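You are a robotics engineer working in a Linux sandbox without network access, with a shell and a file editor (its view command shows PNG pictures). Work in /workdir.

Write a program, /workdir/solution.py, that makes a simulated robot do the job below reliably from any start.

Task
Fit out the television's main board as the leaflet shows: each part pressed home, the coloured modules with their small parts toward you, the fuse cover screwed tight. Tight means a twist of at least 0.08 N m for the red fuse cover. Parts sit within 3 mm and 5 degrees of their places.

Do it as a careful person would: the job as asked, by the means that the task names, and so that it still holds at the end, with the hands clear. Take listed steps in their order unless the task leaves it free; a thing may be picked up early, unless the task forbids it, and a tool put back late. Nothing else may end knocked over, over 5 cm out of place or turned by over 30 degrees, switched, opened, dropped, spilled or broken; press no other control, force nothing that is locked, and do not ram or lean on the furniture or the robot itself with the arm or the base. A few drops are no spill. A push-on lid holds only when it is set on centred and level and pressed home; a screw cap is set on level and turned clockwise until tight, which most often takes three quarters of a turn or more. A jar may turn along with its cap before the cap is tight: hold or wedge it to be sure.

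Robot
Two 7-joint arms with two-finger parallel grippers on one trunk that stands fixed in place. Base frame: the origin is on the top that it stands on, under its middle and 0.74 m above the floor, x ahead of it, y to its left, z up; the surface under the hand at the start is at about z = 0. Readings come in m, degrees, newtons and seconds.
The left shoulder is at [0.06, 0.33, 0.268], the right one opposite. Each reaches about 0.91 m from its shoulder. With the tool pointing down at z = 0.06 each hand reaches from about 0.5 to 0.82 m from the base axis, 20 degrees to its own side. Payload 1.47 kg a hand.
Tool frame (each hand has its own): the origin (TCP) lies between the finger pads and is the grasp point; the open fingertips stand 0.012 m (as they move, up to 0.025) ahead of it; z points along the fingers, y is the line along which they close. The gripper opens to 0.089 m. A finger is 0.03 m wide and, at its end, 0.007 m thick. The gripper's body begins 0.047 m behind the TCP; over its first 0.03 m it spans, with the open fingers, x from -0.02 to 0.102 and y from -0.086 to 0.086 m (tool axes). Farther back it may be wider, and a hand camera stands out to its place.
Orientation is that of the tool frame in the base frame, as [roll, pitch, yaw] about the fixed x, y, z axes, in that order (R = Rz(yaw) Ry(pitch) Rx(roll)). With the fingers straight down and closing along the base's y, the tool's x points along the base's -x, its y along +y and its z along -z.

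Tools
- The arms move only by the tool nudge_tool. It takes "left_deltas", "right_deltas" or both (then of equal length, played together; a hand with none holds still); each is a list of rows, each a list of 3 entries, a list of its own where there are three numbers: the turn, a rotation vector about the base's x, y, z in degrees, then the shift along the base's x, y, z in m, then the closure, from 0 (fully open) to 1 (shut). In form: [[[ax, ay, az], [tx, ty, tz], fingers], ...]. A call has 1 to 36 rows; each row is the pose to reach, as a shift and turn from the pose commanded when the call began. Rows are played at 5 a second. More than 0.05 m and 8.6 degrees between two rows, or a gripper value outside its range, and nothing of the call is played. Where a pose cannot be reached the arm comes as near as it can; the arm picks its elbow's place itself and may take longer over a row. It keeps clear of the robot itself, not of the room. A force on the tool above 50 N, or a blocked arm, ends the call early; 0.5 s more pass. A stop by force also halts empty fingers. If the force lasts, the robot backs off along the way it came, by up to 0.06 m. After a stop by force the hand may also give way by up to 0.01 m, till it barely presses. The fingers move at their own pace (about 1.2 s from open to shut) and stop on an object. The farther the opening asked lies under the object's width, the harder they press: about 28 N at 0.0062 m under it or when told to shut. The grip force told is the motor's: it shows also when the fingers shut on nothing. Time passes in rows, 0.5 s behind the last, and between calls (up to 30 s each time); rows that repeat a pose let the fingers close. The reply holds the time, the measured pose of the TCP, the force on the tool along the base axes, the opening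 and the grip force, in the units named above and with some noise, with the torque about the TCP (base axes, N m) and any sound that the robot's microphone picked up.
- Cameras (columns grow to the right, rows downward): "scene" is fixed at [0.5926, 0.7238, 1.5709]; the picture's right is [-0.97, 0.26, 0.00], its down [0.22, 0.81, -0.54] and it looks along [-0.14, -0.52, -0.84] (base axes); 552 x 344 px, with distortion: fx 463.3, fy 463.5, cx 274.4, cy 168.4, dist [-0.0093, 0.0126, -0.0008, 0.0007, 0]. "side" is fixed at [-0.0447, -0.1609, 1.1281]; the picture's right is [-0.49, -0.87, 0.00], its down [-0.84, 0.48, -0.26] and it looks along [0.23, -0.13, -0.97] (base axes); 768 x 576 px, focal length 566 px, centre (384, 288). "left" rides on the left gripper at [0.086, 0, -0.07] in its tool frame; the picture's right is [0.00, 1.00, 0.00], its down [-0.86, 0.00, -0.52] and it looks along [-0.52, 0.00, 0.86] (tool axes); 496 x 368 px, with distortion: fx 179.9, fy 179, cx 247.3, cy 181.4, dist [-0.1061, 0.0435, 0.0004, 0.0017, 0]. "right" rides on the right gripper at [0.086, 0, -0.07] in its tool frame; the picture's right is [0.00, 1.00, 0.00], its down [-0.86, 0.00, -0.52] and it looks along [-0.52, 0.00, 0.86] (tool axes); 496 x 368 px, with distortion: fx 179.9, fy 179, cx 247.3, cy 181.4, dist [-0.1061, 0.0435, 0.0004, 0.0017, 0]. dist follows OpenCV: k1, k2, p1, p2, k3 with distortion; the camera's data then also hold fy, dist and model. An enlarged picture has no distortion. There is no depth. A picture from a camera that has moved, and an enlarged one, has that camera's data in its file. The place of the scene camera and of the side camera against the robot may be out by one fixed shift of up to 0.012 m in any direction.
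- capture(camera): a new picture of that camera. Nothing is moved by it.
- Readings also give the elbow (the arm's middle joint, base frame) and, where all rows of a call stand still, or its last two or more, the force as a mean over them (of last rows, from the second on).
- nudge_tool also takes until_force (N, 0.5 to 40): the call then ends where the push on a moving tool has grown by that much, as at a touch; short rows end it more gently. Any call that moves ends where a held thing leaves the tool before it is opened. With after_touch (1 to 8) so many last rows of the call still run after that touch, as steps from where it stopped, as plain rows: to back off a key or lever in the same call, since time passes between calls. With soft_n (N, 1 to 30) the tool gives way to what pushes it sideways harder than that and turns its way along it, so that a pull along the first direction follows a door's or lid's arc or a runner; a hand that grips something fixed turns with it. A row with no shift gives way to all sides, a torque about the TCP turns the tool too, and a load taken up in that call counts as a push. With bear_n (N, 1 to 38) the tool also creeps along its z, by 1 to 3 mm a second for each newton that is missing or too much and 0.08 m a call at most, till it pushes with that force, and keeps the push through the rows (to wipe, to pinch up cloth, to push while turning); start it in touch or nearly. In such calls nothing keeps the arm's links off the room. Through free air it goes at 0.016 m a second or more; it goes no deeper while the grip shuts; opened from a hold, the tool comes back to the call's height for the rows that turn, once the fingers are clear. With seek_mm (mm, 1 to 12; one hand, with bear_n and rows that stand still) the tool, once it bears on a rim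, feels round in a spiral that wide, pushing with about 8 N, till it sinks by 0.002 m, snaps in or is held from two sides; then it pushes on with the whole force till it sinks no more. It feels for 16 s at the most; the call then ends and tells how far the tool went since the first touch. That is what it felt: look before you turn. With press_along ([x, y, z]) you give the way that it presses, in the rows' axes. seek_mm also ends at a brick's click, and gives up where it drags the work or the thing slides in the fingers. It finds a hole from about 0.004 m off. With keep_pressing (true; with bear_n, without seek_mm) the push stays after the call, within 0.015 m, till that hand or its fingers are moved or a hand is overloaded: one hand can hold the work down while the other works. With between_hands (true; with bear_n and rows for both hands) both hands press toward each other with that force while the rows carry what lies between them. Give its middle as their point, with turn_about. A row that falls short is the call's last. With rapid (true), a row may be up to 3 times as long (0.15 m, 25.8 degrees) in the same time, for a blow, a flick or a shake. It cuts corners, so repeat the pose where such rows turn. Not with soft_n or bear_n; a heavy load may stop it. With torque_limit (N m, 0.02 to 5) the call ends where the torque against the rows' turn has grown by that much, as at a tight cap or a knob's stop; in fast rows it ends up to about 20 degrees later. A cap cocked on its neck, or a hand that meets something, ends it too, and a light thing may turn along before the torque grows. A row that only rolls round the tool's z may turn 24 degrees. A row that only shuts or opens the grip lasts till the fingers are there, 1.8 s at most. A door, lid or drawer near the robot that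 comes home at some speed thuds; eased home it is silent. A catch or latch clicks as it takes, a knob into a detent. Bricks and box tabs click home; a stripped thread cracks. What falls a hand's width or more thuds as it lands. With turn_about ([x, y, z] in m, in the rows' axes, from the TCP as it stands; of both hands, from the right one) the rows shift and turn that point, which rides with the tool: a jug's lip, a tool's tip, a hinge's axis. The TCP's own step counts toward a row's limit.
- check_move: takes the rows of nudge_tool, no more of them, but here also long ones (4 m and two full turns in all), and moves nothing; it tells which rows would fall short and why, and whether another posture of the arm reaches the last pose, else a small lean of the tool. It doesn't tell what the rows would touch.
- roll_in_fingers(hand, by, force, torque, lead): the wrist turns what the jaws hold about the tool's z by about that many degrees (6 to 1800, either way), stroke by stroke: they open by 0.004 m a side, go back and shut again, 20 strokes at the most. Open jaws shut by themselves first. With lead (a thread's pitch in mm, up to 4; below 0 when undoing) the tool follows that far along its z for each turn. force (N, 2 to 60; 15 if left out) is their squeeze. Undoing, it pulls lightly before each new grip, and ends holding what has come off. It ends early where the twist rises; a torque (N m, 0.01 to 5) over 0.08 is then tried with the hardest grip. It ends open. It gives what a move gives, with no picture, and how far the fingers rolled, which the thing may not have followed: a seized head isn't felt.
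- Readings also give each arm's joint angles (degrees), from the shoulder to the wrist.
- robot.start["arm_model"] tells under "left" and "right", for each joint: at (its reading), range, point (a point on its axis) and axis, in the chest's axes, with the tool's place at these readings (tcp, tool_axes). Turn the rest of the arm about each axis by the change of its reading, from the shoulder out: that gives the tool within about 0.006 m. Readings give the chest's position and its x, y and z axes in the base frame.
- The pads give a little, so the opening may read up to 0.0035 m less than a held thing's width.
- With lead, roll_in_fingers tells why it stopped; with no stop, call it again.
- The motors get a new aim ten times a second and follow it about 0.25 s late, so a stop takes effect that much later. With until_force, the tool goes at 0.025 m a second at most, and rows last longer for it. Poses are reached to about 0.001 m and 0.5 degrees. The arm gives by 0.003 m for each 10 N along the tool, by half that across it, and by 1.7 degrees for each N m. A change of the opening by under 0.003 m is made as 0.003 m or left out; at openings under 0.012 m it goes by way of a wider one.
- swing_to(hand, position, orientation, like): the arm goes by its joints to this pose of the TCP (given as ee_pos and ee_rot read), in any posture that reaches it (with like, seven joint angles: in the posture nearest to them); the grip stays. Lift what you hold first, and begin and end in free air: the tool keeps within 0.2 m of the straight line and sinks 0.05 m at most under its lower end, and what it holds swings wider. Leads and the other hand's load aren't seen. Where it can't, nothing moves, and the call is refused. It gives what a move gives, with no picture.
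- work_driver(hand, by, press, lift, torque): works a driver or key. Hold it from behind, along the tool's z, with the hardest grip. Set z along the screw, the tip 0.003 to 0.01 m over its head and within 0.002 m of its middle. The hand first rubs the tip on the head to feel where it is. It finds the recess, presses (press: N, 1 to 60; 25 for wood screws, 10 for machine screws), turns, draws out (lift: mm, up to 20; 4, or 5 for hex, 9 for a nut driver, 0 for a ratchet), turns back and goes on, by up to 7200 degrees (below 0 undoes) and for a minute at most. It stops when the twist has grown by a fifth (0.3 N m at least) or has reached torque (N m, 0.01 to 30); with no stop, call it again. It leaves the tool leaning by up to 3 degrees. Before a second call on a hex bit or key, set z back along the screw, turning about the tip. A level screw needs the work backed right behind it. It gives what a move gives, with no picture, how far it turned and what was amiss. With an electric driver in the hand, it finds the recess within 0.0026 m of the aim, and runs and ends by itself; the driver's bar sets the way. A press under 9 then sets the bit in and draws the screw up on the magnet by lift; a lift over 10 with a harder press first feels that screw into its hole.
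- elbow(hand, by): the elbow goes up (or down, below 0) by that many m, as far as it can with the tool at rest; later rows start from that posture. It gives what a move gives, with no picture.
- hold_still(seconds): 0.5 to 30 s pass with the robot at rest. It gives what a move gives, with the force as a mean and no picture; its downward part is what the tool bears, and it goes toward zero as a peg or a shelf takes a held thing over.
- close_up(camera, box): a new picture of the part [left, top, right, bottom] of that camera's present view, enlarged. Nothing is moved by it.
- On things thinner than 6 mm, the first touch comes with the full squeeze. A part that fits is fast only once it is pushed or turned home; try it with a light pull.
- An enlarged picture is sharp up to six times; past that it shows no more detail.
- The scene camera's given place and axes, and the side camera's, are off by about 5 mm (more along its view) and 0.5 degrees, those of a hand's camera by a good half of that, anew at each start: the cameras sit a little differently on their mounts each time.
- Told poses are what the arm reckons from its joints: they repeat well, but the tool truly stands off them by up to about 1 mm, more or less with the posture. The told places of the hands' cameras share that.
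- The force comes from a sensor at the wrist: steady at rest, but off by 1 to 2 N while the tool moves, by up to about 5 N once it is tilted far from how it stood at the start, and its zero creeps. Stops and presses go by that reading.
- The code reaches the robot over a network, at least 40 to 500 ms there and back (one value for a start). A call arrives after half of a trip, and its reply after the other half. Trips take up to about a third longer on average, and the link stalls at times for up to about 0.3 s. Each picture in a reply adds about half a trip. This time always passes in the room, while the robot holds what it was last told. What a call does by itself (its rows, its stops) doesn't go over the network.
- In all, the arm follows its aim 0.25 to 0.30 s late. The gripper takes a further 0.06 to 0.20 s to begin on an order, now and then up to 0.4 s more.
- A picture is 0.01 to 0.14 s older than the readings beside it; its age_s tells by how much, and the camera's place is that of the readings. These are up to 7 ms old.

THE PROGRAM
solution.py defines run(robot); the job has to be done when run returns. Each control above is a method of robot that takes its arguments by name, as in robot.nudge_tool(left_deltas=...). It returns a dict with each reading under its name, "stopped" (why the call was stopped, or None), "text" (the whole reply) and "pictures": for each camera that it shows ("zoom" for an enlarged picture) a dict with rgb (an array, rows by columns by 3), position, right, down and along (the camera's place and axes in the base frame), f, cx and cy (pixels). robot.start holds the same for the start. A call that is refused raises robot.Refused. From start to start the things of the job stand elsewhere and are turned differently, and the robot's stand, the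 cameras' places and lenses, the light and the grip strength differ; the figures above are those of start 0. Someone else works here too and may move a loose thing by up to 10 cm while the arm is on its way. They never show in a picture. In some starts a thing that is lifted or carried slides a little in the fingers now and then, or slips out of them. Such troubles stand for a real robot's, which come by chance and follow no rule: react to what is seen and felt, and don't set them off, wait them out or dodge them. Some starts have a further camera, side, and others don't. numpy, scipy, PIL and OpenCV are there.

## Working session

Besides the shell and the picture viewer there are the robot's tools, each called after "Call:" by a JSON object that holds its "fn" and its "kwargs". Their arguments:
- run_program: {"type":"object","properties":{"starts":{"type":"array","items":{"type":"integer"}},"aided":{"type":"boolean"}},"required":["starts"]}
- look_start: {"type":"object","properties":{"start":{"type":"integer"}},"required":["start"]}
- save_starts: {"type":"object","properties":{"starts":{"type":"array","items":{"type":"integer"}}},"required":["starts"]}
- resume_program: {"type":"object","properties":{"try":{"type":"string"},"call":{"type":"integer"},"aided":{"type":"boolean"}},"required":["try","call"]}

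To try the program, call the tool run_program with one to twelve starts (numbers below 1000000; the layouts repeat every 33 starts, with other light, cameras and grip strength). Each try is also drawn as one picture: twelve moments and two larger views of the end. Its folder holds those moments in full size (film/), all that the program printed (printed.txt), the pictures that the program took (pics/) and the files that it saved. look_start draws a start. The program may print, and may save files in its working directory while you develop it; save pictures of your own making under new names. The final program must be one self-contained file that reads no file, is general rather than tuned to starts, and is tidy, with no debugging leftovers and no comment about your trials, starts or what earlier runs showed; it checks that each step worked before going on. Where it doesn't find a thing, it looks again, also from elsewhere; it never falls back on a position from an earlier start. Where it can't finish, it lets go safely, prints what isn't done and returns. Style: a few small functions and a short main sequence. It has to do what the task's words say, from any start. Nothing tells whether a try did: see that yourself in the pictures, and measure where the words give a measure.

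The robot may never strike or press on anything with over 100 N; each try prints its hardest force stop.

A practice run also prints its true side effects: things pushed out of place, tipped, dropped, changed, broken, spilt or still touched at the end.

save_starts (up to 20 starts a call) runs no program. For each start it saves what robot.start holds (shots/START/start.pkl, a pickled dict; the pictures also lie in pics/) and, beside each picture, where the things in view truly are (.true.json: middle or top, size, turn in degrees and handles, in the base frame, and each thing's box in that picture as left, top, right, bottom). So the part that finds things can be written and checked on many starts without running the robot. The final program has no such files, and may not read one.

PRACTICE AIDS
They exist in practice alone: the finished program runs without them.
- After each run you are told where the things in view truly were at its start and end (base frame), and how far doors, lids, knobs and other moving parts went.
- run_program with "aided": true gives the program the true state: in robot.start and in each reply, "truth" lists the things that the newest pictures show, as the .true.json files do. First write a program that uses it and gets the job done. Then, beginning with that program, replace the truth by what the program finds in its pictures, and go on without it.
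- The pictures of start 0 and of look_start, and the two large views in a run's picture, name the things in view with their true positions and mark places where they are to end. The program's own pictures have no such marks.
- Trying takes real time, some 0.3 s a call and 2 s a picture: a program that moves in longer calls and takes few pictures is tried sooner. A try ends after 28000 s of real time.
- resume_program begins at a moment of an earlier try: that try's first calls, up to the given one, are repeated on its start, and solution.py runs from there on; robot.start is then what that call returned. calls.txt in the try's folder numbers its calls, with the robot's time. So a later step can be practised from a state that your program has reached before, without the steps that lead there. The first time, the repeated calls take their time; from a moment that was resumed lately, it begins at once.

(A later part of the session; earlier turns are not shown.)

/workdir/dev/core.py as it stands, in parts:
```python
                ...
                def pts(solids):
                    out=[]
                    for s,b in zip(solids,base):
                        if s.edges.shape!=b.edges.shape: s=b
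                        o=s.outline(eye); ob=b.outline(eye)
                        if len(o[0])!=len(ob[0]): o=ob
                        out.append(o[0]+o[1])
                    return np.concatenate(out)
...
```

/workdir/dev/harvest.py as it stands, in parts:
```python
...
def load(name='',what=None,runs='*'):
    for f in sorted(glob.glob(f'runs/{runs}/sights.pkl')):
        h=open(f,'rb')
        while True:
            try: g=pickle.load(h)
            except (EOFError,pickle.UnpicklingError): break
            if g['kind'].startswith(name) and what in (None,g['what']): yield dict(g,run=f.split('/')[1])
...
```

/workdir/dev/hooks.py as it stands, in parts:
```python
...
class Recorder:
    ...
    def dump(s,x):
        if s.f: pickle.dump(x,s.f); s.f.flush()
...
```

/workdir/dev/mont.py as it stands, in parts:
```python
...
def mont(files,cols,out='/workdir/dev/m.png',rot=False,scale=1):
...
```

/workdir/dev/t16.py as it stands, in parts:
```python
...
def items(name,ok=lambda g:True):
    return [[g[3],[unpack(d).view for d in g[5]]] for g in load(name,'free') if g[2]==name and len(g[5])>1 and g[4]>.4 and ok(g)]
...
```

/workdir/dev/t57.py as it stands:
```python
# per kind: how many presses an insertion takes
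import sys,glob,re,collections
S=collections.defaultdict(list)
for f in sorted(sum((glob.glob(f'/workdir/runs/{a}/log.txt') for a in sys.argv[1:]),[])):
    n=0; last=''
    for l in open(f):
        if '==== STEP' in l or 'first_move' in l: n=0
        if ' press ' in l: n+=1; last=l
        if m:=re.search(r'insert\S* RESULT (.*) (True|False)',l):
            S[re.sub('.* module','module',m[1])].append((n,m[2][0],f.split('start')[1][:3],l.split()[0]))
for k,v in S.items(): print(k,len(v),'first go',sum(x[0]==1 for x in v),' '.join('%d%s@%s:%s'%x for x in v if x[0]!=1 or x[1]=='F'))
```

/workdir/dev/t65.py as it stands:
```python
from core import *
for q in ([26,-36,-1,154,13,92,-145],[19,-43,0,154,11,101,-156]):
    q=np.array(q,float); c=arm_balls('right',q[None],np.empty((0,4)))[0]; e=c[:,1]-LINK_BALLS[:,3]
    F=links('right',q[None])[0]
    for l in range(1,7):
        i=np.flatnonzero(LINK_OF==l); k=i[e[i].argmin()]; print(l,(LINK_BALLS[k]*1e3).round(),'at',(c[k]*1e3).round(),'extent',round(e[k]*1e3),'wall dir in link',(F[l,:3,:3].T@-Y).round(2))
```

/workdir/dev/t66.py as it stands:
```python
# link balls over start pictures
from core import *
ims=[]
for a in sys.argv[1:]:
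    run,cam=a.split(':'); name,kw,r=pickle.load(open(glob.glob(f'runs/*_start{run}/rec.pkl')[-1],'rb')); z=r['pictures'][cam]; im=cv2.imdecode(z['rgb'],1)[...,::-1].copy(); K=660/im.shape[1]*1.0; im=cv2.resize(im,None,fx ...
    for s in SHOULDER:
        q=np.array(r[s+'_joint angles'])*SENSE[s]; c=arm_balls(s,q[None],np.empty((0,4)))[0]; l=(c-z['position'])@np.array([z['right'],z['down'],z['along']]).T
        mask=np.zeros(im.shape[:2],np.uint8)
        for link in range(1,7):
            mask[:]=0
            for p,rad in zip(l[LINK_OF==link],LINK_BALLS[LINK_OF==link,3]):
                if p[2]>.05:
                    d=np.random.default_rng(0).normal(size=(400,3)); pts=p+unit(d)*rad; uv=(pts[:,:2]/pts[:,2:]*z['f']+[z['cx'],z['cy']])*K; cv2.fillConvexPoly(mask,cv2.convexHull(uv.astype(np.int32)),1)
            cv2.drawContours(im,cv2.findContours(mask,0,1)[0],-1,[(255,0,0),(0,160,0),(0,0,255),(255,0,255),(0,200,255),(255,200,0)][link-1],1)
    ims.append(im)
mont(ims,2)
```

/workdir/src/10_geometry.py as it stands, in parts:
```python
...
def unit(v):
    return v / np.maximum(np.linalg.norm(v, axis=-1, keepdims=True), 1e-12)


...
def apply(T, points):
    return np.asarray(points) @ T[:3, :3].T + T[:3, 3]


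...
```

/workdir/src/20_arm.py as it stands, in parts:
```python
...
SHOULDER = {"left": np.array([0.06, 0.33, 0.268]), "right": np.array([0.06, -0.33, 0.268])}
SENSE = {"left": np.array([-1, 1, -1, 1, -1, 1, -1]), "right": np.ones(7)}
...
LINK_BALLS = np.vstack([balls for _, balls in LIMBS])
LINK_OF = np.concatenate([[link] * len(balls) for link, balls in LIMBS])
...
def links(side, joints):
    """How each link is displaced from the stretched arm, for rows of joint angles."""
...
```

```bash
cd /workdir; cat dev/core.py; cat dev/sum.sh; python3 - <<'E'
import pickle,glob,json
r=pickle.load(open(glob.glob('shots/*/start.pkl')[0],'rb'))
print(r['arm_model'])
E
ls runs | tail -30; ls shots | head -50
```

```text
import glob,json,pickle,sys,time
sys.path.insert(0,'/workdir/dev')
for _f in sorted(glob.glob('/workdir/src/[0-8]*.py')): exec(compile(open(_f).read(),_f,'exec'))
from mont import mont
np.set_printoptions(precision=2,suppress=True,linewidth=200)
def pic(f):
    d=json.load(open(f[:-4]+'.json')); d['rgb']=cv2.imread(f)[...,::-1].copy(); return d
def draw(view,bodies,K=2,others=(),crop=None):
    sight=Sight(view,list(others))
    im=cv2.resize(view.rgb[...,::-1].astype(np.uint8),None,fx=K,fy=K,interpolation=cv2.INTER_CUBIC); allp=[]
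    for solids,T in bodies:
        e=Edges(sight,solids,T,1); p,w=e.points,e.weight
        uv=(view.project(apply(T,p))+0.5)*K-0.5; allp+=list(uv)
        for q,ww in zip(uv,w): cv2.circle(im,tuple(int(round(c*16)) for c in q),14,(0,255,0) if ww>.7 else (255,0,255),-1,cv2.LINE_AA,4)
    if crop and allp:
        lo=np.maximum(np.min(allp,0)-crop,0).astype(int); hi=(np.max(allp,0)+crop).astype(int); im=im[lo[1]:hi[1],lo[0]:hi[0]]
    return im
def fit_dims(make,dims,items,sig=3.0,reaches=(2,1,1,0.6),fixed=(),leeway=None,verbose=True):
    """items: list of [T,views]; make(dims)->solids. Joint fit of dims and each item's pose."""
    keys=[k for k in dims if k not in fixed]; dims=dict(dims); d0=dict(dims); n=len(keys)
    leeway=spread([5,5,0.3],[.1,.1,5]) if leeway is None else leeway; leeway=leeway.diagonal(); T0=[it[0] for it in items]
    for reach in reaches:
        base=make(dims); pert=[make({**dims,k:dims[k]+1e-3}) for k in keys]; rows=[]
        for ii,(T,views) in enumerate(items):
            for v in views:
                eye=apply(inverse(T),v.eye)
                def pts(solids):
                    out=[]
                    for s,b in zip(solids,base):
                        if s.edges.shape!=b.edges.shape: s=b
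                        o=s.outline(eye); ob=b.outline(eye)
                        if len(o[0])!=len(ob[0]): o=ob
                        out.append(o[0]+o[1])
                    return np.concatenate(out)
                allp=pts(base); v.sight=getattr(v,'sight',None) or Sight(v,list(getattr(v,'others',()))); e=Edges(v.sight,base,T,reach); p,w=e.points,e.weight
                if len(p)<5: continue
                from scipy.spatial import cKDTree
                idx=cKDTree(allp).query(p)[1]
                width,pix,nor,where,st=e.width,e.pixels,e.normal,e.where,e.strength
                J=np.zeros((len(p),n+6*len(items)))
                for j in range(n):
                    ch=[i for i,(s,b) in enumerate(zip(pert[j],base)) if s.edges.shape!=b.edges.shape or s.bevel!=b.bevel or not np.array_equal(s.edges,b.edges)]
                    if ch: J[:,j]=((v.project(apply(T,pts([pert[j][i] if i in ch else base[i] for i in range(len(base))])[idx]))-pix)*nor).sum(1)/1e-3
                for j in range(6): J[:,n+6*ii+j]=((v.project(apply(displaced(T,np.eye(6)[j]*1e-6),p))-pix)*nor).sum(1)/1e-6
                rows.append((J,where,st,w,width))
        x=np.zeros(n+6*len(items)); pw=np.r_[np.full(n,sig),np.tile(leeway,len(items))]**-2.
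        xp=np.r_[[d0[k]-dims[k] for k in keys],np.concatenate([step_between(it[0],t0) for it,t0 in zip(items,T0)])]
        for narrow in (.6,.5,.4,.35,.3,.3,.3,.3):
            A=np.diag(pw); b=pw*(xp-x); fs=0;tt=0
            for J,where,st,w,width in rows:
                sg=max(.7,narrow*width); miss=where-(J@x)[:,None]; sh=st*np.exp(-.5*(miss/sg)**2); su=sh.sum(1); m=(sh*miss).sum(1)/(su+1e-9); tr=w*su/(su+.15)/(2*sg)**2
                A+=J.T@(J*tr[:,None]); b+=J.T@(m*tr); fs+=w@sh.max(1); tt+=w.sum()
            x+=np.linalg.solve(A,b)
        for j,k in enumerate(keys): dims[k]+=x[j]
        for ii,it in enumerate(items): it[0]=displaced(it[0],x[n+6*ii:n+6*ii+6])
    sd=np.sqrt(np.diag(np.linalg.inv(A)))
    if verbose: print('support %.2f'%(fs/tt),' '.join('%s=%.2f%s'%(k,dims[k],'?' if sd[j]>0.3 else '') for j,k in enumerate(keys)))
    return dims
def dataset(run):
    d=pickle.load(open(run+'/data.pkl','rb'))
    for v in d['views']: v['pic']['rgb']=cv2.imdecode(v['pic']['rgb'],1)
    return d
class Cam:
    def __init__(s,wood,mount=np.eye(4)): s.wood,s.mount,s.offset=wood,mount,np.zeros(3)
#!/bin/bash
for d in runs/$1_*; do echo "== ${d: -3} $(grep 'tighten' $d/log.txt | tail -1 | awk '{print $NF}') $(grep END $d/log.txt | awk '{print $2,$5}')"; grep -E 'SETBACK|RESULT.*False|fingertips|NONE|REFUSED|Traceback|   \. ' $d/log.txt | grep -v 'fuse cover False\|roll_in\|left the tool' | sed 's/  */ /g' | cut -c1-130 | head -${2:-12}; done; python3 dev/t57.py "$1*" | grep -v cover; python3 dev/t61.py "$1*"
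{'left': {'at': [38.76, 14.6, 5.24, 93.52, -1.41, 71.96, -135.78], 'range': [[-175.0, 175.0], [-116.0, 118.0], [-175.0, 175.0], [-3.0, 181.0], [-175.0, 175.0], [-95.0, 178.0], [-175.0, 175.0]], 'point': [[0.06, 0.33, 0.0], [0.06, 0.33, 0.0], [0.1176, 0.2838, 0.2836], [0.1541, 0.2483, 0.2704], [0.4058, 0.0056, 0.2379], [0.4058, 0.0056, 0.2379], [0.4602, -0.0474, 0.1409]], 'axis': [[0.0, 0.0, -1.0], [0.626, 0.7798, 0.0], [-0.1966, 0.1578, -0.9677], [0.6924, 0.7212, -0.023], [-0.6809, 0.6636, 0.31], [0.6981, 0.7161, 0.0003], [0.0, -0.0005, 1.0]], 'slides': [False, False, False, False, False, False, False], 'tcp': [0.4602, -0.0473, -0.0089], 'tool_axes': [[-1.0, 0.001, 0.0], [0.001, 1.0, 0.0005], [0.0, 0.0005, -1.0]]}, 'right': {'at': [-84.85, -14.99, -3.38, 111.66, -0.92, 83.2, 91.99], 'range': [[-175.0, 175.0], [-116.0, 118.0], [-175.0, 175.0], [-3.0, 181.0], [-175.0, 175.0], [-95.0, 178.0], [-175.0, 175.0]], 'point': [[0.06, -0.33, 0.0], [0.06, -0.33, 0.0], [0.0532, -0.2545, 0.2831], [0.0547, -0.3052, 0.2966], [0.0656, -0.6542, 0.3336], [0.0656, -0.6542, 0.3336], [0.0681, -0.7304, 0.2368]], 'axis': [[0.0, 0.0, 1.0], [0.996, 0.0897, 0.0], [-0.0232, 0.2576, 0.966], [0.9993, 0.0328, 0.0153], [0.0344, -0.9926, -0.1166], [0.9994, 0.0347, -0.0006], [-0.0006, -0.0018, -1.0]], 'slides': [False, False, False, False, False, False, False], 'tcp': [0.0681, -0.7306, 0.087], 'tool_axes': [[-1.0, 0.0001, 0.0006], [0.0001, 1.0, -0.0018], [-0.0006, -0.0018, -1.0]]}}
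026_start405
026_start409
026_start412
026_start418
026_start423
026_start427
027_start430
027_start431
027_start432
027_start433
027_start434
027_start435
027_start436
027_start437
028_start438
028_start439
028_start440
028_start441
028_start442
028_start443
028_start444
028_start445
029_start446
029_start447
029_start448
029_start449
029_start450
029_start451
029_start452
029_start453
0
1
10
11
12
13
14
15
16
17
18
19
2
20
21
22
23
24
25
26
27
28
29
3
30
31
32
4
5
6
7
8
9
```

```bash
cd /workdir; export OMP_NUM_THREADS=1 OPENBLAS_NUM_THREADS=1; python3 dev/t66.py 446:scene 447:scene 448:scene 449:scene; grep -n "blocked\|didn't arrive" runs/02[6-9]*/log.txt | cut -c1-220
```

```text
runs/028_start443/log.txt:71: 464   854 SETBACK the right arm didn't arrive: None
runs/029_start449/log.txt:237:1452  2335    . swing_to stopped (right hand): the arm was blocked (forearm on something outside); t []
runs/029_start449/log.txt:238:1452  2335 SETBACK the right arm didn't arrive: stopped (right hand): the arm was blocked (forearm on something outside); the commanded pose is now the measured one
runs/029_start449/log.txt:251:1846  2912    . swing_to stopped (right hand): the arm was blocked (forearm on something outside); t []
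runs/029_start449/log.txt:252:1846  2912 SETBACK the right arm didn't arrive: stopped (right hand): the arm was blocked (forearm on something outside); the commanded pose is now the measured one
```

View /workdir/dev/m.png

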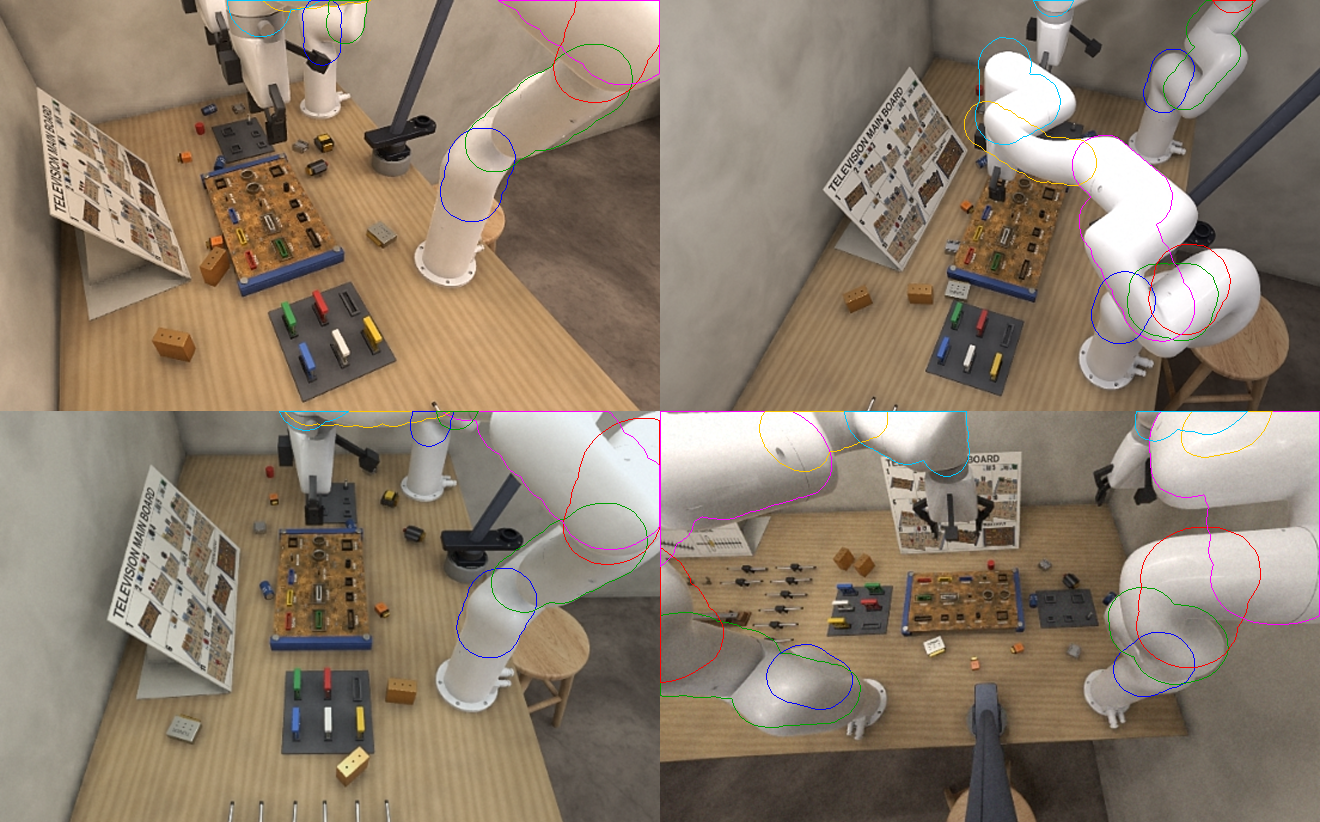

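```bash
cd /workdir; export OMP_NUM_THREADS=1 OPENBLAS_NUM_THREADS=1; cat > dev/t66.py <<'E'
# link balls over start pictures; start:cam:mirror
from core import *
import core
ims=[]
for a in sys.argv[1:]:
    run,cam,mir=a.split(':'); name,kw,r=pickle.load(open(glob.glob(f'runs/*_start{run}/rec.pkl')[-1],'rb')); z=r['pictures'][cam]; im=cv2.imdecode(z['rgb'],1)[...,::-1].copy(); K=760/im.shape[1]*1.0; im=cv2.resize(im,None,fx=K,fy=K,interpolation=cv2.INTER_CUBIC)
    for s in SHOULDER:
        q=np.array(r[s+'_joint angles'])*SENSE[s]; print(run,s,q)
        F=links(s,q[None])[0][LINK_OF]; c=np.einsum('bij,bj->bi',F[:,:3,:3],LINK_BALLS[:,:3]*[1,int(mir) if s=='left' else 1,1])+F[:,:3,3]
        l=(c-z['position'])@np.array([z['right'],z['down'],z['along']]).T
        mask=np.zeros(im.shape[:2],np.uint8)
        for link in range(1,7):
            mask[:]=0
            for p,rad in zip(l[LINK_OF==link],LINK_BALLS[LINK_OF==link,3]):
                if p[2]>.05:
                    d=np.random.default_rng(0).normal(size=(400,3)); pts=p+unit(d)*rad; uv=(pts[:,:2]/pts[:,2:]*z['f']+[z['cx'],z['cy']])*K; cv2.fillConvexPoly(mask,cv2.convexHull(uv.astype(np.int32)),1)
            cv2.drawContours(im,cv2.findContours(mask,0,1)[0],-1,[(255,0,0),(0,160,0),(0,0,255),(255,0,255),(0,200,255),(255,200,0)][link-1],1)
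    ims.append(im)
mont(ims,2)
E
python3 dev/t66.py 447:scene:-1 447:scene:1 449:scene:-1 449:scene:1
```

```text
447 left [-52.9 -29.4  17.8 122.4   8.5  85.8 142.1]
447 right [  37.2  -29.    -6.7  124.9   -3.3   83.9 -148.4]
447 left [-52.9 -29.4  17.8 122.4   8.5  85.8 142.1]
447 right [  37.2  -29.    -6.7  124.9   -3.3   83.9 -148.4]
449 left [-34.9  -9.9  -4.8 116.4  -1.   73.3 140.7]
449 right [-70.2 -26.5  55.9 117.9  22.1  78.5 158. ]
449 left [-34.9  -9.9  -4.8 116.4  -1.   73.3 140.7]
449 right [-70.2 -26.5  55.9 117.9  22.1  78.5 158. ]
```

View /workdir/dev/m.png

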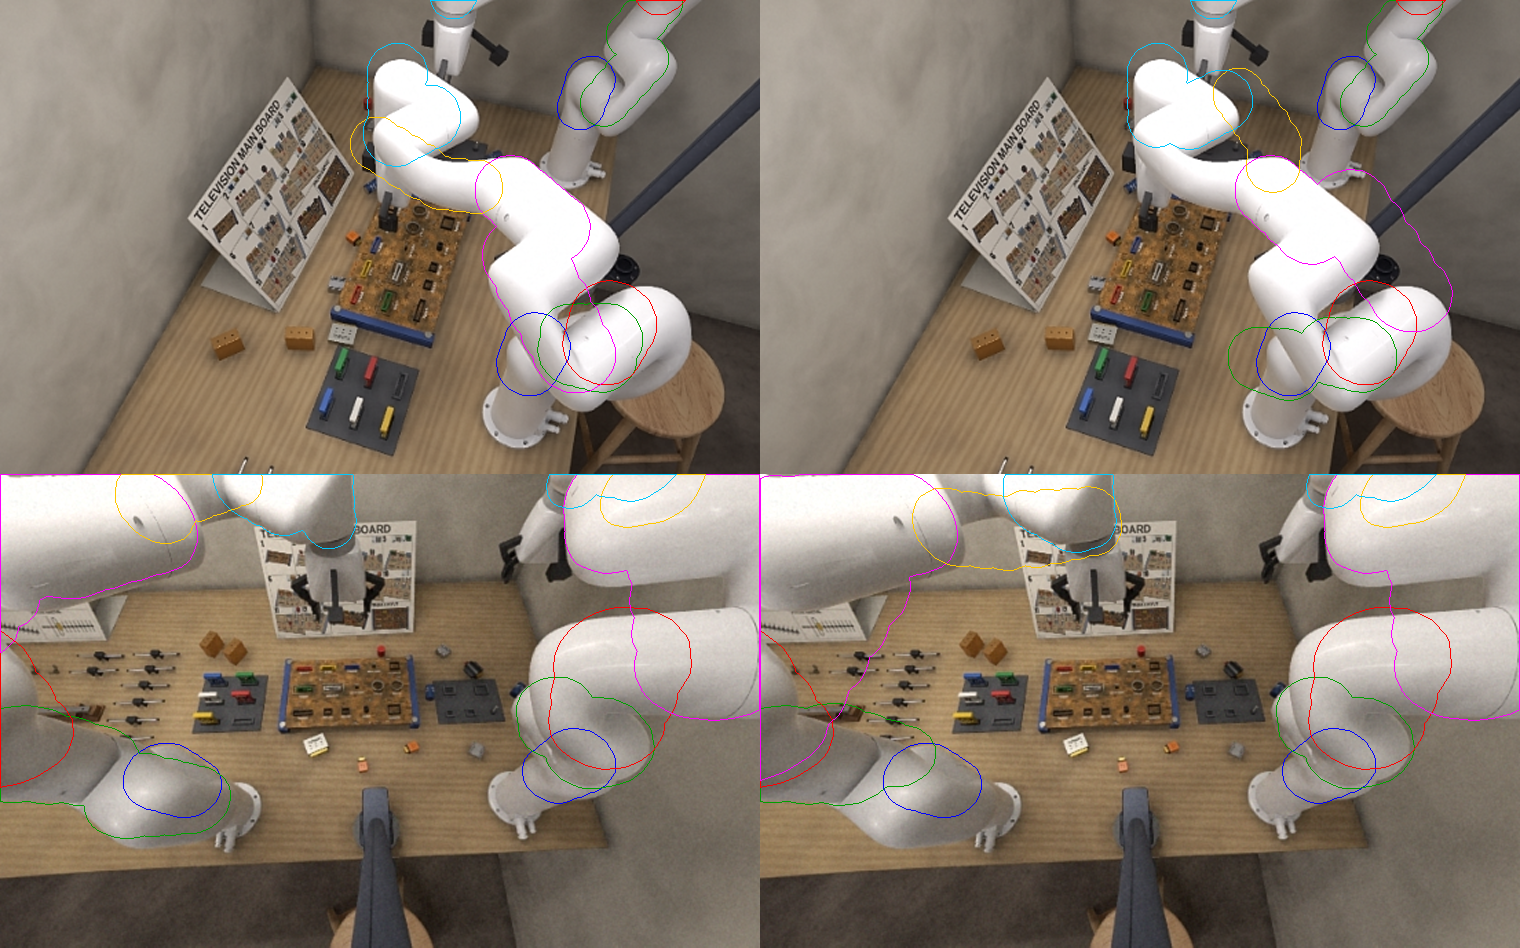

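```bash
cd /workdir; cat dev/carve.py | head -60; ls runs/*/rec.pkl | wc -l; cat dev/mont.py; cat dev/ways.py
```

```text
import sys; sys.path.insert(0,'/workdir/dev')
from ortho import *
from mont import mont
PT=np.array([[0,0,0],[0,0,0],[0,0,.293],[.0525,0,.293],[-.025,0,.6355],[-.025,0,.6355],[-.101,0,.7325]])
AX=np.array([[0,0,1],[0,1,0]]*3+[[0,0,1]],float)
def frames(q,hand):
    sg=np.array([-1,1,-1,1,-1,1,-1]) if hand=='left' else np.ones(7)
    R=np.eye(3); t=np.array([.06,.33 if hand=='left' else -.33,.268]); out=[(R,t)]
    for j in range(7):
        r=Rot.from_rotvec(AX[j]*np.radians(q[j]*sg[j])).as_matrix(); t=t+R@(PT[j]-r@PT[j]); R=R@r; out.append((R,t))
    return out
if __name__=='__main__':
    D=[pickle.load(open(f'shots/{s}/start.pkl','rb')) for s in range(33)]
    st=0.006
    rng={0:((-.13,.13),(-.13,.13),(-.27,-.09)),1:((-.13,.13),(-.13,.15),(-.13,.09)),2:((-.13,.13),(-.13,.15),(-.09,.22)),3:((-.1,.15),(-.13,.13),(.18,.38)),4:((-.12,.15),(-.15,.15),(.22,.50)),5:((-.14,.1),(-.13,.15),(.45,.71)),6:((-.19,.06),(-.13,.13),(.54,.74)),7:((-.23,.03),(-.12,.12),(.70,.90))}
    out={}
    for hand in ('right','left'):
      T=[]
      for k,r in rng.items():
        g=np.stack(np.meshgrid(*[np.arange(a,b,st) for a,b in r],indexing='ij'),-1); P=g.reshape(-1,3); bad=np.zeros(len(P)); n=np.zeros(len(P))
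        for d in D:
            R,t=frames(d[hand+'_joint angles'],hand)[k]; W=P@R.T+t
            for c in ('side','scene'):
                v=d['pictures'][c]
                if 'mask' not in v:
                    im=v['rgb'].astype(float)+1; wh=np.median(im[im.sum(2)>np.percentile(im.sum(2),96)],0); im/=wh
                    sat=1-im.min(2)/im.max(2); v['mask']=((sat>0.27)&(im.max(2)>0.3))|((im.max(2)<0.42)&(k!=7))
                X=(W-v['position'])@np.array([v['right'],v['down'],v['along']]).T
                u=np.round(X[:,0]/X[:,2]*v['f']+v['cx']).astype(int); w=np.round(X[:,1]/X[:,2]*v['f']+v['cy']).astype(int)
                h_,w_=v['mask'].shape; ok=(u>=0)&(u<w_)&(w>=0)&(w<h_)&(X[:,2]>0.1)
                bad[ok]+=v['mask'][w[ok],u[ok]]; n+=ok
        fr=(bad/np.maximum(n,1)).reshape(g.shape[:3]); out[hand,k]=(g,fr)
      S=1000/0.6
      for ax in (1,0):
        im=np.zeros((int(1.2*S),int(.42*S),3),np.uint8)
        for k in rng:
            g,fr=out[hand,k]; P=g[fr<0.13]; col=[(255,128,128),(128,255,128),(128,128,255),(255,255,100)][k%4]
            for p in np.unique(P[:,[1-ax,2]].round(4),axis=0): cv2.circle(im,(int((p[0]+.24)*S),int((p[1]+.28)*S)),3,col,-1)
        T.append(cv2.rotate(grid(im,S,-.24,1,-.28,1,step=0.02,lab=2),cv2.ROTATE_90_COUNTERCLOCKWISE))
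      out[hand]=T
    mont(out['right']+out['left'][1:],1,scale=0.7)
    pickle.dump(out,open('dev/carve.pkl','wb'))
64
import sys,cv2,numpy as np,glob
def mont(files,cols,out='/workdir/dev/m.png',rot=False,scale=1):
    T=[]
    for f in files:
        im=cv2.imread(f) if isinstance(f,str) else f
        if rot: im=cv2.rotate(im,cv2.ROTATE_180)
        if scale!=1: im=cv2.resize(im,None,fx=scale,fy=scale,interpolation=cv2.INTER_AREA if scale<1 else cv2.INTER_CUBIC)
        im=im.copy()
        if isinstance(f,str): cv2.putText(im,f.split('/')[-1][:3],(3,15),0,.5,(0,255,255),1)
        T.append(im)
    h=max(t.shape[0] for t in T); w=max(t.shape[1] for t in T)
    T=[cv2.copyMakeBorder(t,0,h-t.shape[0],0,w-t.shape[1],cv2.BORDER_CONSTANT) for t in T]
    while len(T)%cols: T.append(np.zeros_like(T[0]))
    cv2.imwrite(out,np.vstack([np.hstack(T[i:i+cols]) for i in range(0,len(T),cols)]))
if __name__=='__main__':
    run,cols=sys.argv[1],int(sys.argv[2]); rot='r' in sys.argv[4:]; sc=[float(a[1:]) for a in sys.argv[4:] if a.startswith('s')]
    ids=[]
    for a in sys.argv[3].split(','):
        ids+=list(range(int(a.split('-')[0]),int(a.split('-')[-1])+1))
    d=glob.glob(f'/workdir/runs/{run}*')[0]
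    mont([f for i in ids for f in sorted(glob.glob(f'{d}/pics/{i:03d}_*.png'))],cols,rot=rot,scale=sc[0] if sc else 1)
"""Planner and way finder on the layouts, with the parts where they start or dropped at random: ways.py [d] starts"""
from cover import *
def way(cell,arm,a,b,hand):
    air=cell.airspace(arm)
    for attempt in range(6):
        w=find_way(arm.side,a,b,hand,air,RNG,attempt>1)
        if w: return attempt
    FAILS.append((arm.side,a,b,hand,air)); return None
def test(s):
    global FAILS; FAILS=[]; cell=world(s,0); line=''; t0=time.time(); rng=np.random.default_rng(s)
    for kind,at in STEPS:
        seat=cell.board@pose(np.r_[at,kind.seat]*MM); part=next((p for p in cell.parts if p.kind is kind and not p.home),None)
        if part is None: part=Part(kind,seat,True); cell.parts.append(part); continue
        if 't' in sys.argv and not kind.thin: part.pose,part.home=seat,True; continue
        if 'd' in sys.argv:
            things=Obstacles(cell.fixtures()+cell.hulls(but=part),MAST)
            for _ in range(200):
                f=rng.random(); p=(part.middle*f+seat[:3,3]*(1-f)+rng.normal(size=3)*.05)*[1,1,0]
                foot=floor_under([(TABLE+TRAYS+FRAME,cell.board)],p[None])[0]
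                Ts=resting(kind,foot,LYING[:2] if rng.random()<(.3 if "u" in sys.argv else .8) or kind is FUSE else UPRIGHT*(not kind.thin)+UPSIDE_DOWN+LYING[2:],5); T=Ts[rng.integers(len(Ts))]
                if things.gaps(apply(pose(1*MM*Z)@T,kind.skin.points)[None],np.zeros(len(kind.skin.points)))[0]>0: part.pose=T@(pose(Z*.038)@turn(Y,5*np.sign(T[2,0]))@pose(-Z*.038) if kind is not FUSE and kind.thin else np.eye(4)); break
        where=(part.middle*1e3).round().astype(int).tolist(); rel=(apply(inverse(cell.board),part.middle)*1e3).round().astype(int).tolist(); trail=''
        for a in cell.arms: a.barred.clear()
        for rounds in range(8):
            m=Planner(cell,part,seat,0.3*(rounds//4)).first_move()
            if m is None: trail+='N'; break
            arm=m.arm
            if way(cell,arm,PARKED,m.take.joints,OPEN_HAND) is None: trail+='t'; arm.barred.append(tool_pose(arm.side,m.take.joints)); continue
            hand=hand_balls(m.grasp.width,apply(inverse(m.grasp.tool),kind.skin.points[::5]))
            if way(cell,arm,m.take.joints,m.put.joints,hand) is None: trail+='p'; arm.barred.append(tool_pose(arm.side,m.put.joints)); continue
            trail+=str(m.stopovers)+('(%s%d/%d)'%(arm.side[0],lean_of(part.pose@m.grasp.tool),lean_of(m.put.pose@m.grasp.tool)) if V else ''); part.pose=m.put.pose
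            if not m.stopovers or trail.count('3')>2 and not V: break
        if trail not in('0','10','210'): line+='\n     %s %s %s %s'%(kind.name,where,rel,trail)
        part.pose,part.home=seat,True
    print(s,'%.0fs'%(time.time()-t0),line,flush=True); return FAILS
if __name__=='__main__':
    from multiprocessing import Pool
    S=[int(a) for a in sys.argv[1:] if a.isdigit()] or range(33)
    pickle.dump(sum(Pool(2).map(test,S,1),[]),open('/tmp/fails%s.pkl'%('d'*('d' in sys.argv)),'wb'))
```

```bash
cd /workdir; export OMP_NUM_THREADS=1 OPENBLAS_NUM_THREADS=1; cat > dev/carve2.py <<'E'
from core import *
import os
if not os.path.exists('/tmp/carve2.pkl') or 'new' in sys.argv:
    D=[pickle.load(open(f'shots/{s}/start.pkl','rb')) for s in range(33)]
    for f in glob.glob('runs/*/rec.pkl'):
        n,kw,r=pickle.load(open(f,'rb'))
        if 'scene' in r['pictures']:
            for p in r['pictures'].values(): p['rgb']=cv2.imdecode(p['rgb'],1)
            D.append(r)
    print(len(D))
    for d in D:
        for c in ('side','scene'):
            if c in d['pictures']:
                v=d['pictures'][c]; im=cv2.GaussianBlur(v['rgb'].astype(np.float32),(0,0),1)+1; wh=np.median(im[im.sum(2)>np.percentile(im.sum(2),96)],0); im/=wh
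                sat=1-im.min(2)/im.max(2); v['mask']=((sat>0.27)&(im.max(2)>0.3))|(im.max(2)<0.40); del v['rgb']
    st=.005
    rng={1:((-.1,.1),(-.1,.15),(-.13,.09)),2:((-.1,.1),(-.1,.15),(-.09,.24)),3:((-.09,.14),(-.13,.13),(.16,.38)),4:((-.11,.14),(-.17,.1),(.22,.52)),5:((-.11,.07),(-.15,.08),(.45,.71)),6:((-.18,.05),(-.13,.1),(.54,.74))}
    out={}
    for k,r in rng.items():
        g=np.stack(np.meshgrid(*[np.arange(a,b,st) for a,b in r],indexing='ij'),-1); Pp=g.reshape(-1,3).astype(np.float32); bad=np.zeros(len(Pp)); n=np.zeros(len(Pp))
        for d in D:
          for s in SHOULDER:
            F=links(s,(np.array(d[s+'_joint angles'])*SENSE[s])[None])[0,k]; W=apply(F,Pp*[1,SENSE[s][0],1])
            for c in ('side','scene'):
                if c not in d['pictures']: continue
                v=d['pictures'][c]; Xx=(W-v['position'])@np.array([v['right'],v['down'],v['along']]).T
                u=np.round(Xx[:,0]/Xx[:,2]*v['f']+v['cx']).astype(int); w=np.round(Xx[:,1]/Xx[:,2]*v['f']+v['cy']).astype(int)
                h_,w_=v['mask'].shape; ok=(u>=0)&(u<w_)&(w>=0)&(w<h_)&(Xx[:,2]>0.1)
                bad[ok]+=v['mask'][w[ok],u[ok]]; n+=ok
        out[k]=(g,(bad/np.maximum(n,1)).reshape(g.shape[:3]),n.reshape(g.shape[:3])); print(k,n.mean(),flush=True)
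    pickle.dump(out,open('/tmp/carve2.pkl','wb'))
out=pickle.load(open('/tmp/carve2.pkl','rb')); ims=[]; S=1300
for ax in (1,0,2):
    for k,(g,fr,n) in out.items():
        a,b=[i for i in range(3) if i!=ax]; m=fr.min(ax); lo=g[0,0,0]
        im=cv2.applyColorMap(np.clip(m/0.3*255,0,255).astype(np.uint8).T.copy(),cv2.COLORMAP_VIRIDIS); K=.005*S
        im=cv2.resize(im,None,fx=K,fy=K,interpolation=cv2.INTER_NEAREST)
        for ball in LINK_BALLS[LINK_OF==k]:
            cv2.circle(im,(int((ball[a]-lo[a]+.0025)*S),int((ball[b]-lo[b]+.0025)*S)),int(ball[3]*S),(0,0,255),1)
        for t in np.arange(-.3,.8,.05):
            cv2.putText(im,'%d'%round(t*1e3),(int((t-lo[a])*S)-8,10),0,.3,(0,0,0),1); cv2.putText(im,'%d'%round(t*1e3),(0,int((t-lo[b])*S)+3),0,.3,(0,0,0),1)
            for t2 in np.arange(-.3,.8,.05): cv2.circle(im,(int((t-lo[a]+.0025)*S),int((t2-lo[b]+.0025)*S)),1,(255,255,255),-1)
        ims.append(im)
mont(ims,6)
E
timeout 550 python3 dev/carve2.py
```

```text
97
1 343.6221136363636
2 299.79674242424244
3 180.89824984797812
4 177.55630843958713
5 201.51873141954664
6 199.5070297731569
```

View /workdir/dev/m.png

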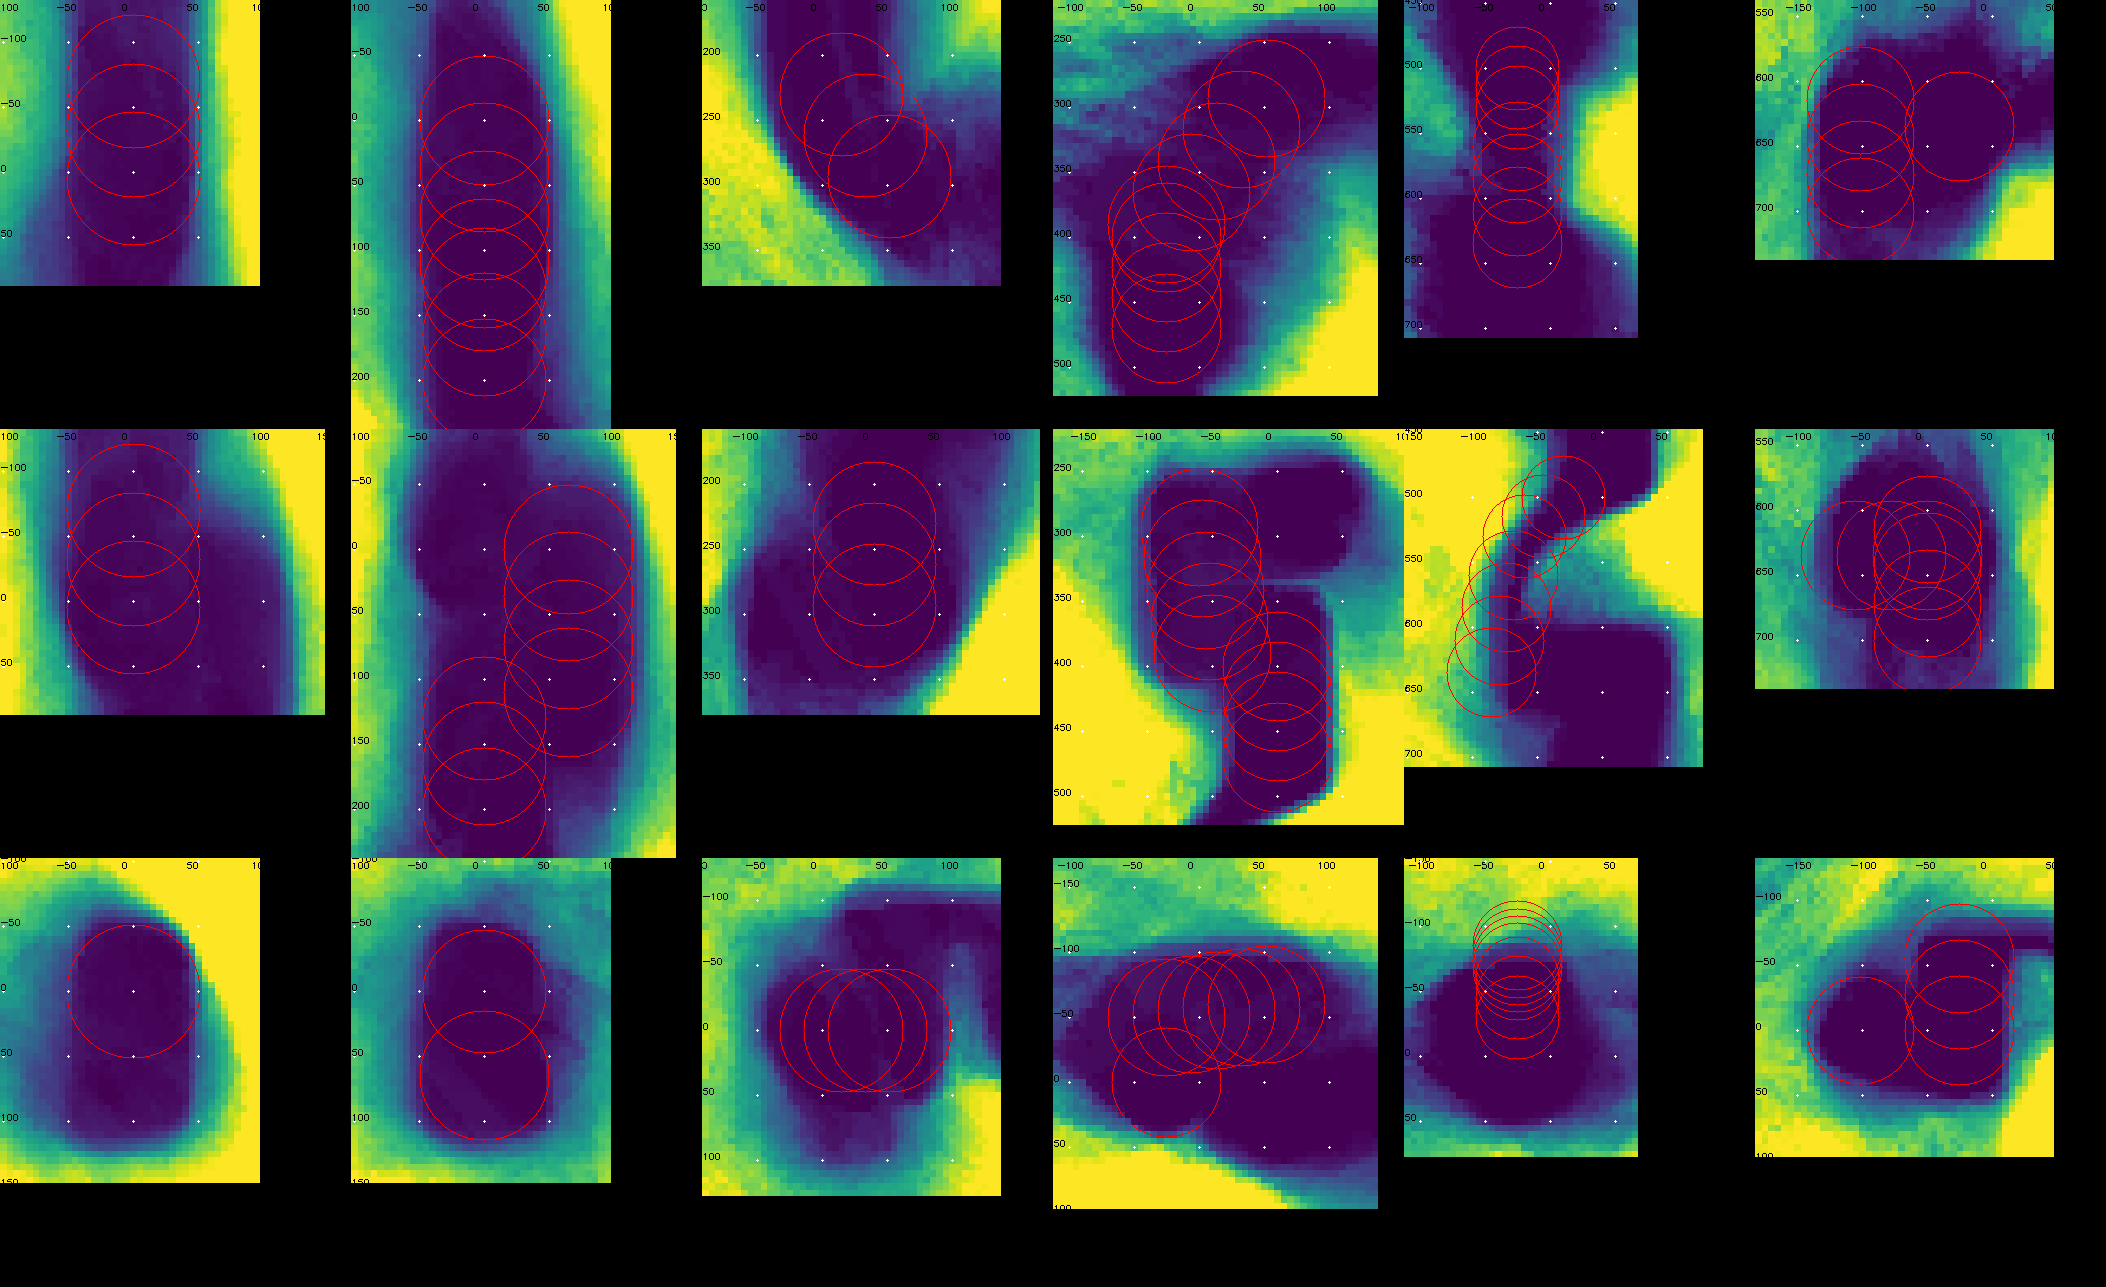

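```bash
cd /workdir; export OMP_NUM_THREADS=1 OPENBLAS_NUM_THREADS=1; python3 dev/t65.py; grep locate_bench runs/029_start449/log.txt; grep calibrate runs/029_start449/log.txt; cat dev/t64.py; python3 dev/t64.py 029_start449 1449 1450 1451 1452 1453 1844 1845 1846 1847
```

```text
1 [  0.   0. -70.  52.] at [  60. -330.  198.] extent -382 wall dir in link [-0.44 -0.9   0.  ]
2 [  0.   0. 200.  48.] at [ -46. -382.  430.] extent -430 wall dir in link [-0.35 -0.9   0.26]
3 [ 52.   0. 293.  48.] at [ -57. -388.  536.] extent -436 wall dir in link [-0.34 -0.9   0.26]
4 [ 52. -60. 293.  46.] at [ -30. -442.  536.] extent -488 wall dir in link [ 0.19 -0.9  -0.38]
5 [-25. -60. 530.  33.] at [ 185. -338.  481.] extent -371 wall dir in link [-0.02 -0.92 -0.38]
6 [-25. -55. 635.  43.] at [ 268. -294.  432.] extent -337 wall dir in link [ 0.38 -0.92 -0.  ]
1 [  0.   0. -70.  52.] at [  60. -330.  198.] extent -382 wall dir in link [-0.33 -0.95  0.  ]
2 [  0.   0. 200.  48.] at [ -69. -374.  414.] extent -422 wall dir in link [-0.24 -0.95  0.22]
3 [ 52.   0. 293.  48.] at [ -93. -383.  518.] extent -431 wall dir in link [-0.24 -0.95  0.22]
4 [ 52. -60. 293.  46.] at [ -73. -439.  519.] extent -485 wall dir in link [ 0.12 -0.95 -0.3 ]
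5 [-25. -68. 560.  35.] at [ 187. -357.  483.] extent -392 wall dir in link [-0.07 -0.95 -0.3 ]
6 [-25. -55. 635.  43.] at [ 250. -322.  458.] extent -365 wall dir in link [ 0.31 -0.95 -0.01]
   7    10 locate_bench(2s) [351.2  63.4  -0. ] leaflet [214.2  11.    0. ]
  20    30 calibrate(3s) left mount [-0.4  1.  -0.4 -0.2  0.1 -0. ] board [358.   59.7  -0.1  -0.    0.    0. ]
  34    50 calibrate(3s) right mount [-0.1 -3.7  5.3  0.2  0.1  0.2] board [359.1  60.5   0.5  -0.   -0.    0.2]
# t64.py run calls (a-b): arguments and readings
from core import *
import re
run=sys.argv[1]; want=set()
for a in sys.argv[2:]: lo,*hi=map(int,a.split('-')); want|=set(range(lo,(hi or [lo])[0]+1))
L=open(f'runs/{run}/log.txt').read(); b=np.array(re.findall(r'calibrate.*board \[(.*?)\]',L)[-1].split(),float); board=pose(b[:3]*MM)@turn(Z,b[5])
lf=board@pose(np.array(re.search(r'leaflet \[(.*?)\]',L)[1].split(),float)*MM)@LEAFLET_LEAN
G=dict(wall=Obstacles([(WALLS,board)],[]),rods=Obstacles([(SURROUNDS[2:],board)],[]),leaf=Obstacles([(LEAFLET,lf)],[]),stand=Obstacles([(STAND,np.eye(4))],MAST))
f=open(f'runs/{run}/rec.pkl','rb'); I=lambda v:np.round(v).astype(int)
for n in range(max(want)+1):
    name,kw,r=pickle.load(f)
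    if n not in want or name=='close_up': continue
    s=kw.get('hand') or ('left' if 'left_deltas' in kw else 'right')
    if isinstance(r,str): print(n,s[0],'REFUSED',I(np.array(kw['position'])*1e3),I(kw['like']*SENSE[s])); continue
    q=np.array(r[s+'_joint angles'])*SENSE[s]; c=arm_balls(s,q[None],np.empty((0,4)))
    near={k:int(1e3*o.gaps(c[:,LINK_OF>=2],LINK_BALLS[LINK_OF>=2,3])[0]) for k,o in G.items()}
    print(n,name[:5],s[0],I(np.array(r[s+'_ee_pos'])*1e3),'q',I(q),'F',I(r[s+'_contact_force']),'o %.1f'%(r[s+'_opening']*1e3),{k:v for k,v in near.items() if v<39},('to %s'%I(kw['like']*SENSE[s]) if name=='swing_to' else 'by %s'%(np.array(kw[s+'_deltas'][-1][1])*1e3).round(1)) if r.get('stopped') else '',(r.get('stopped') or '')[20:60])
1449 swing l [330 329 620] q [  0 -20   0  67   0 122   0] F [0 0 0] o 88.8 {}  
1450 swing r [ 334 -267  477] q [ 12 -26  -2  99   4 111 -52] F [ 0  0 -1] o 88.8 {}  
1451 swing r [ 268 -220  318] q [  22  -32   -4  130    9  100 -104] F [ 0  0 -1] o 88.8 {}  
1452 swing r [ 175 -213  199] q [  26  -36   -1  154   13   92 -145] F [ 1  0 -1] o 88.8 {'wall': 29} to [  31  -38   -4  162   14   89 -156] : the arm was blocked (forearm on someth
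1453 swing r [ 200 -206  207] q [  27  -34    4  150    9   90 -103] F [ 0  0 -1] o 88.8 {'wall': 37}  
1844 swing r [ 301 -286  207] q [-10 -31  13 147  11  81 -60] F [ 0  0 -1] o 88.8 {}  
1845 swing r [ 226 -255  213] q [   6  -37    6  150   11   92 -110] F [ 0  0 -2] o 88.8 {}  
1846 swing r [ 156 -244  221] q [  19  -43    0  154   11  101 -156] F [ 1  0 -2] o 88.8 {'wall': 32} to [  22  -43   -2  155   11  102 -160] : the arm was blocked (forearm on someth
1847 swing r [ 212 -201  204] q [  20  -62   16  164   15   78 -156] F [ 0  0 -1] o 88.8 {'wall': 25}  
```

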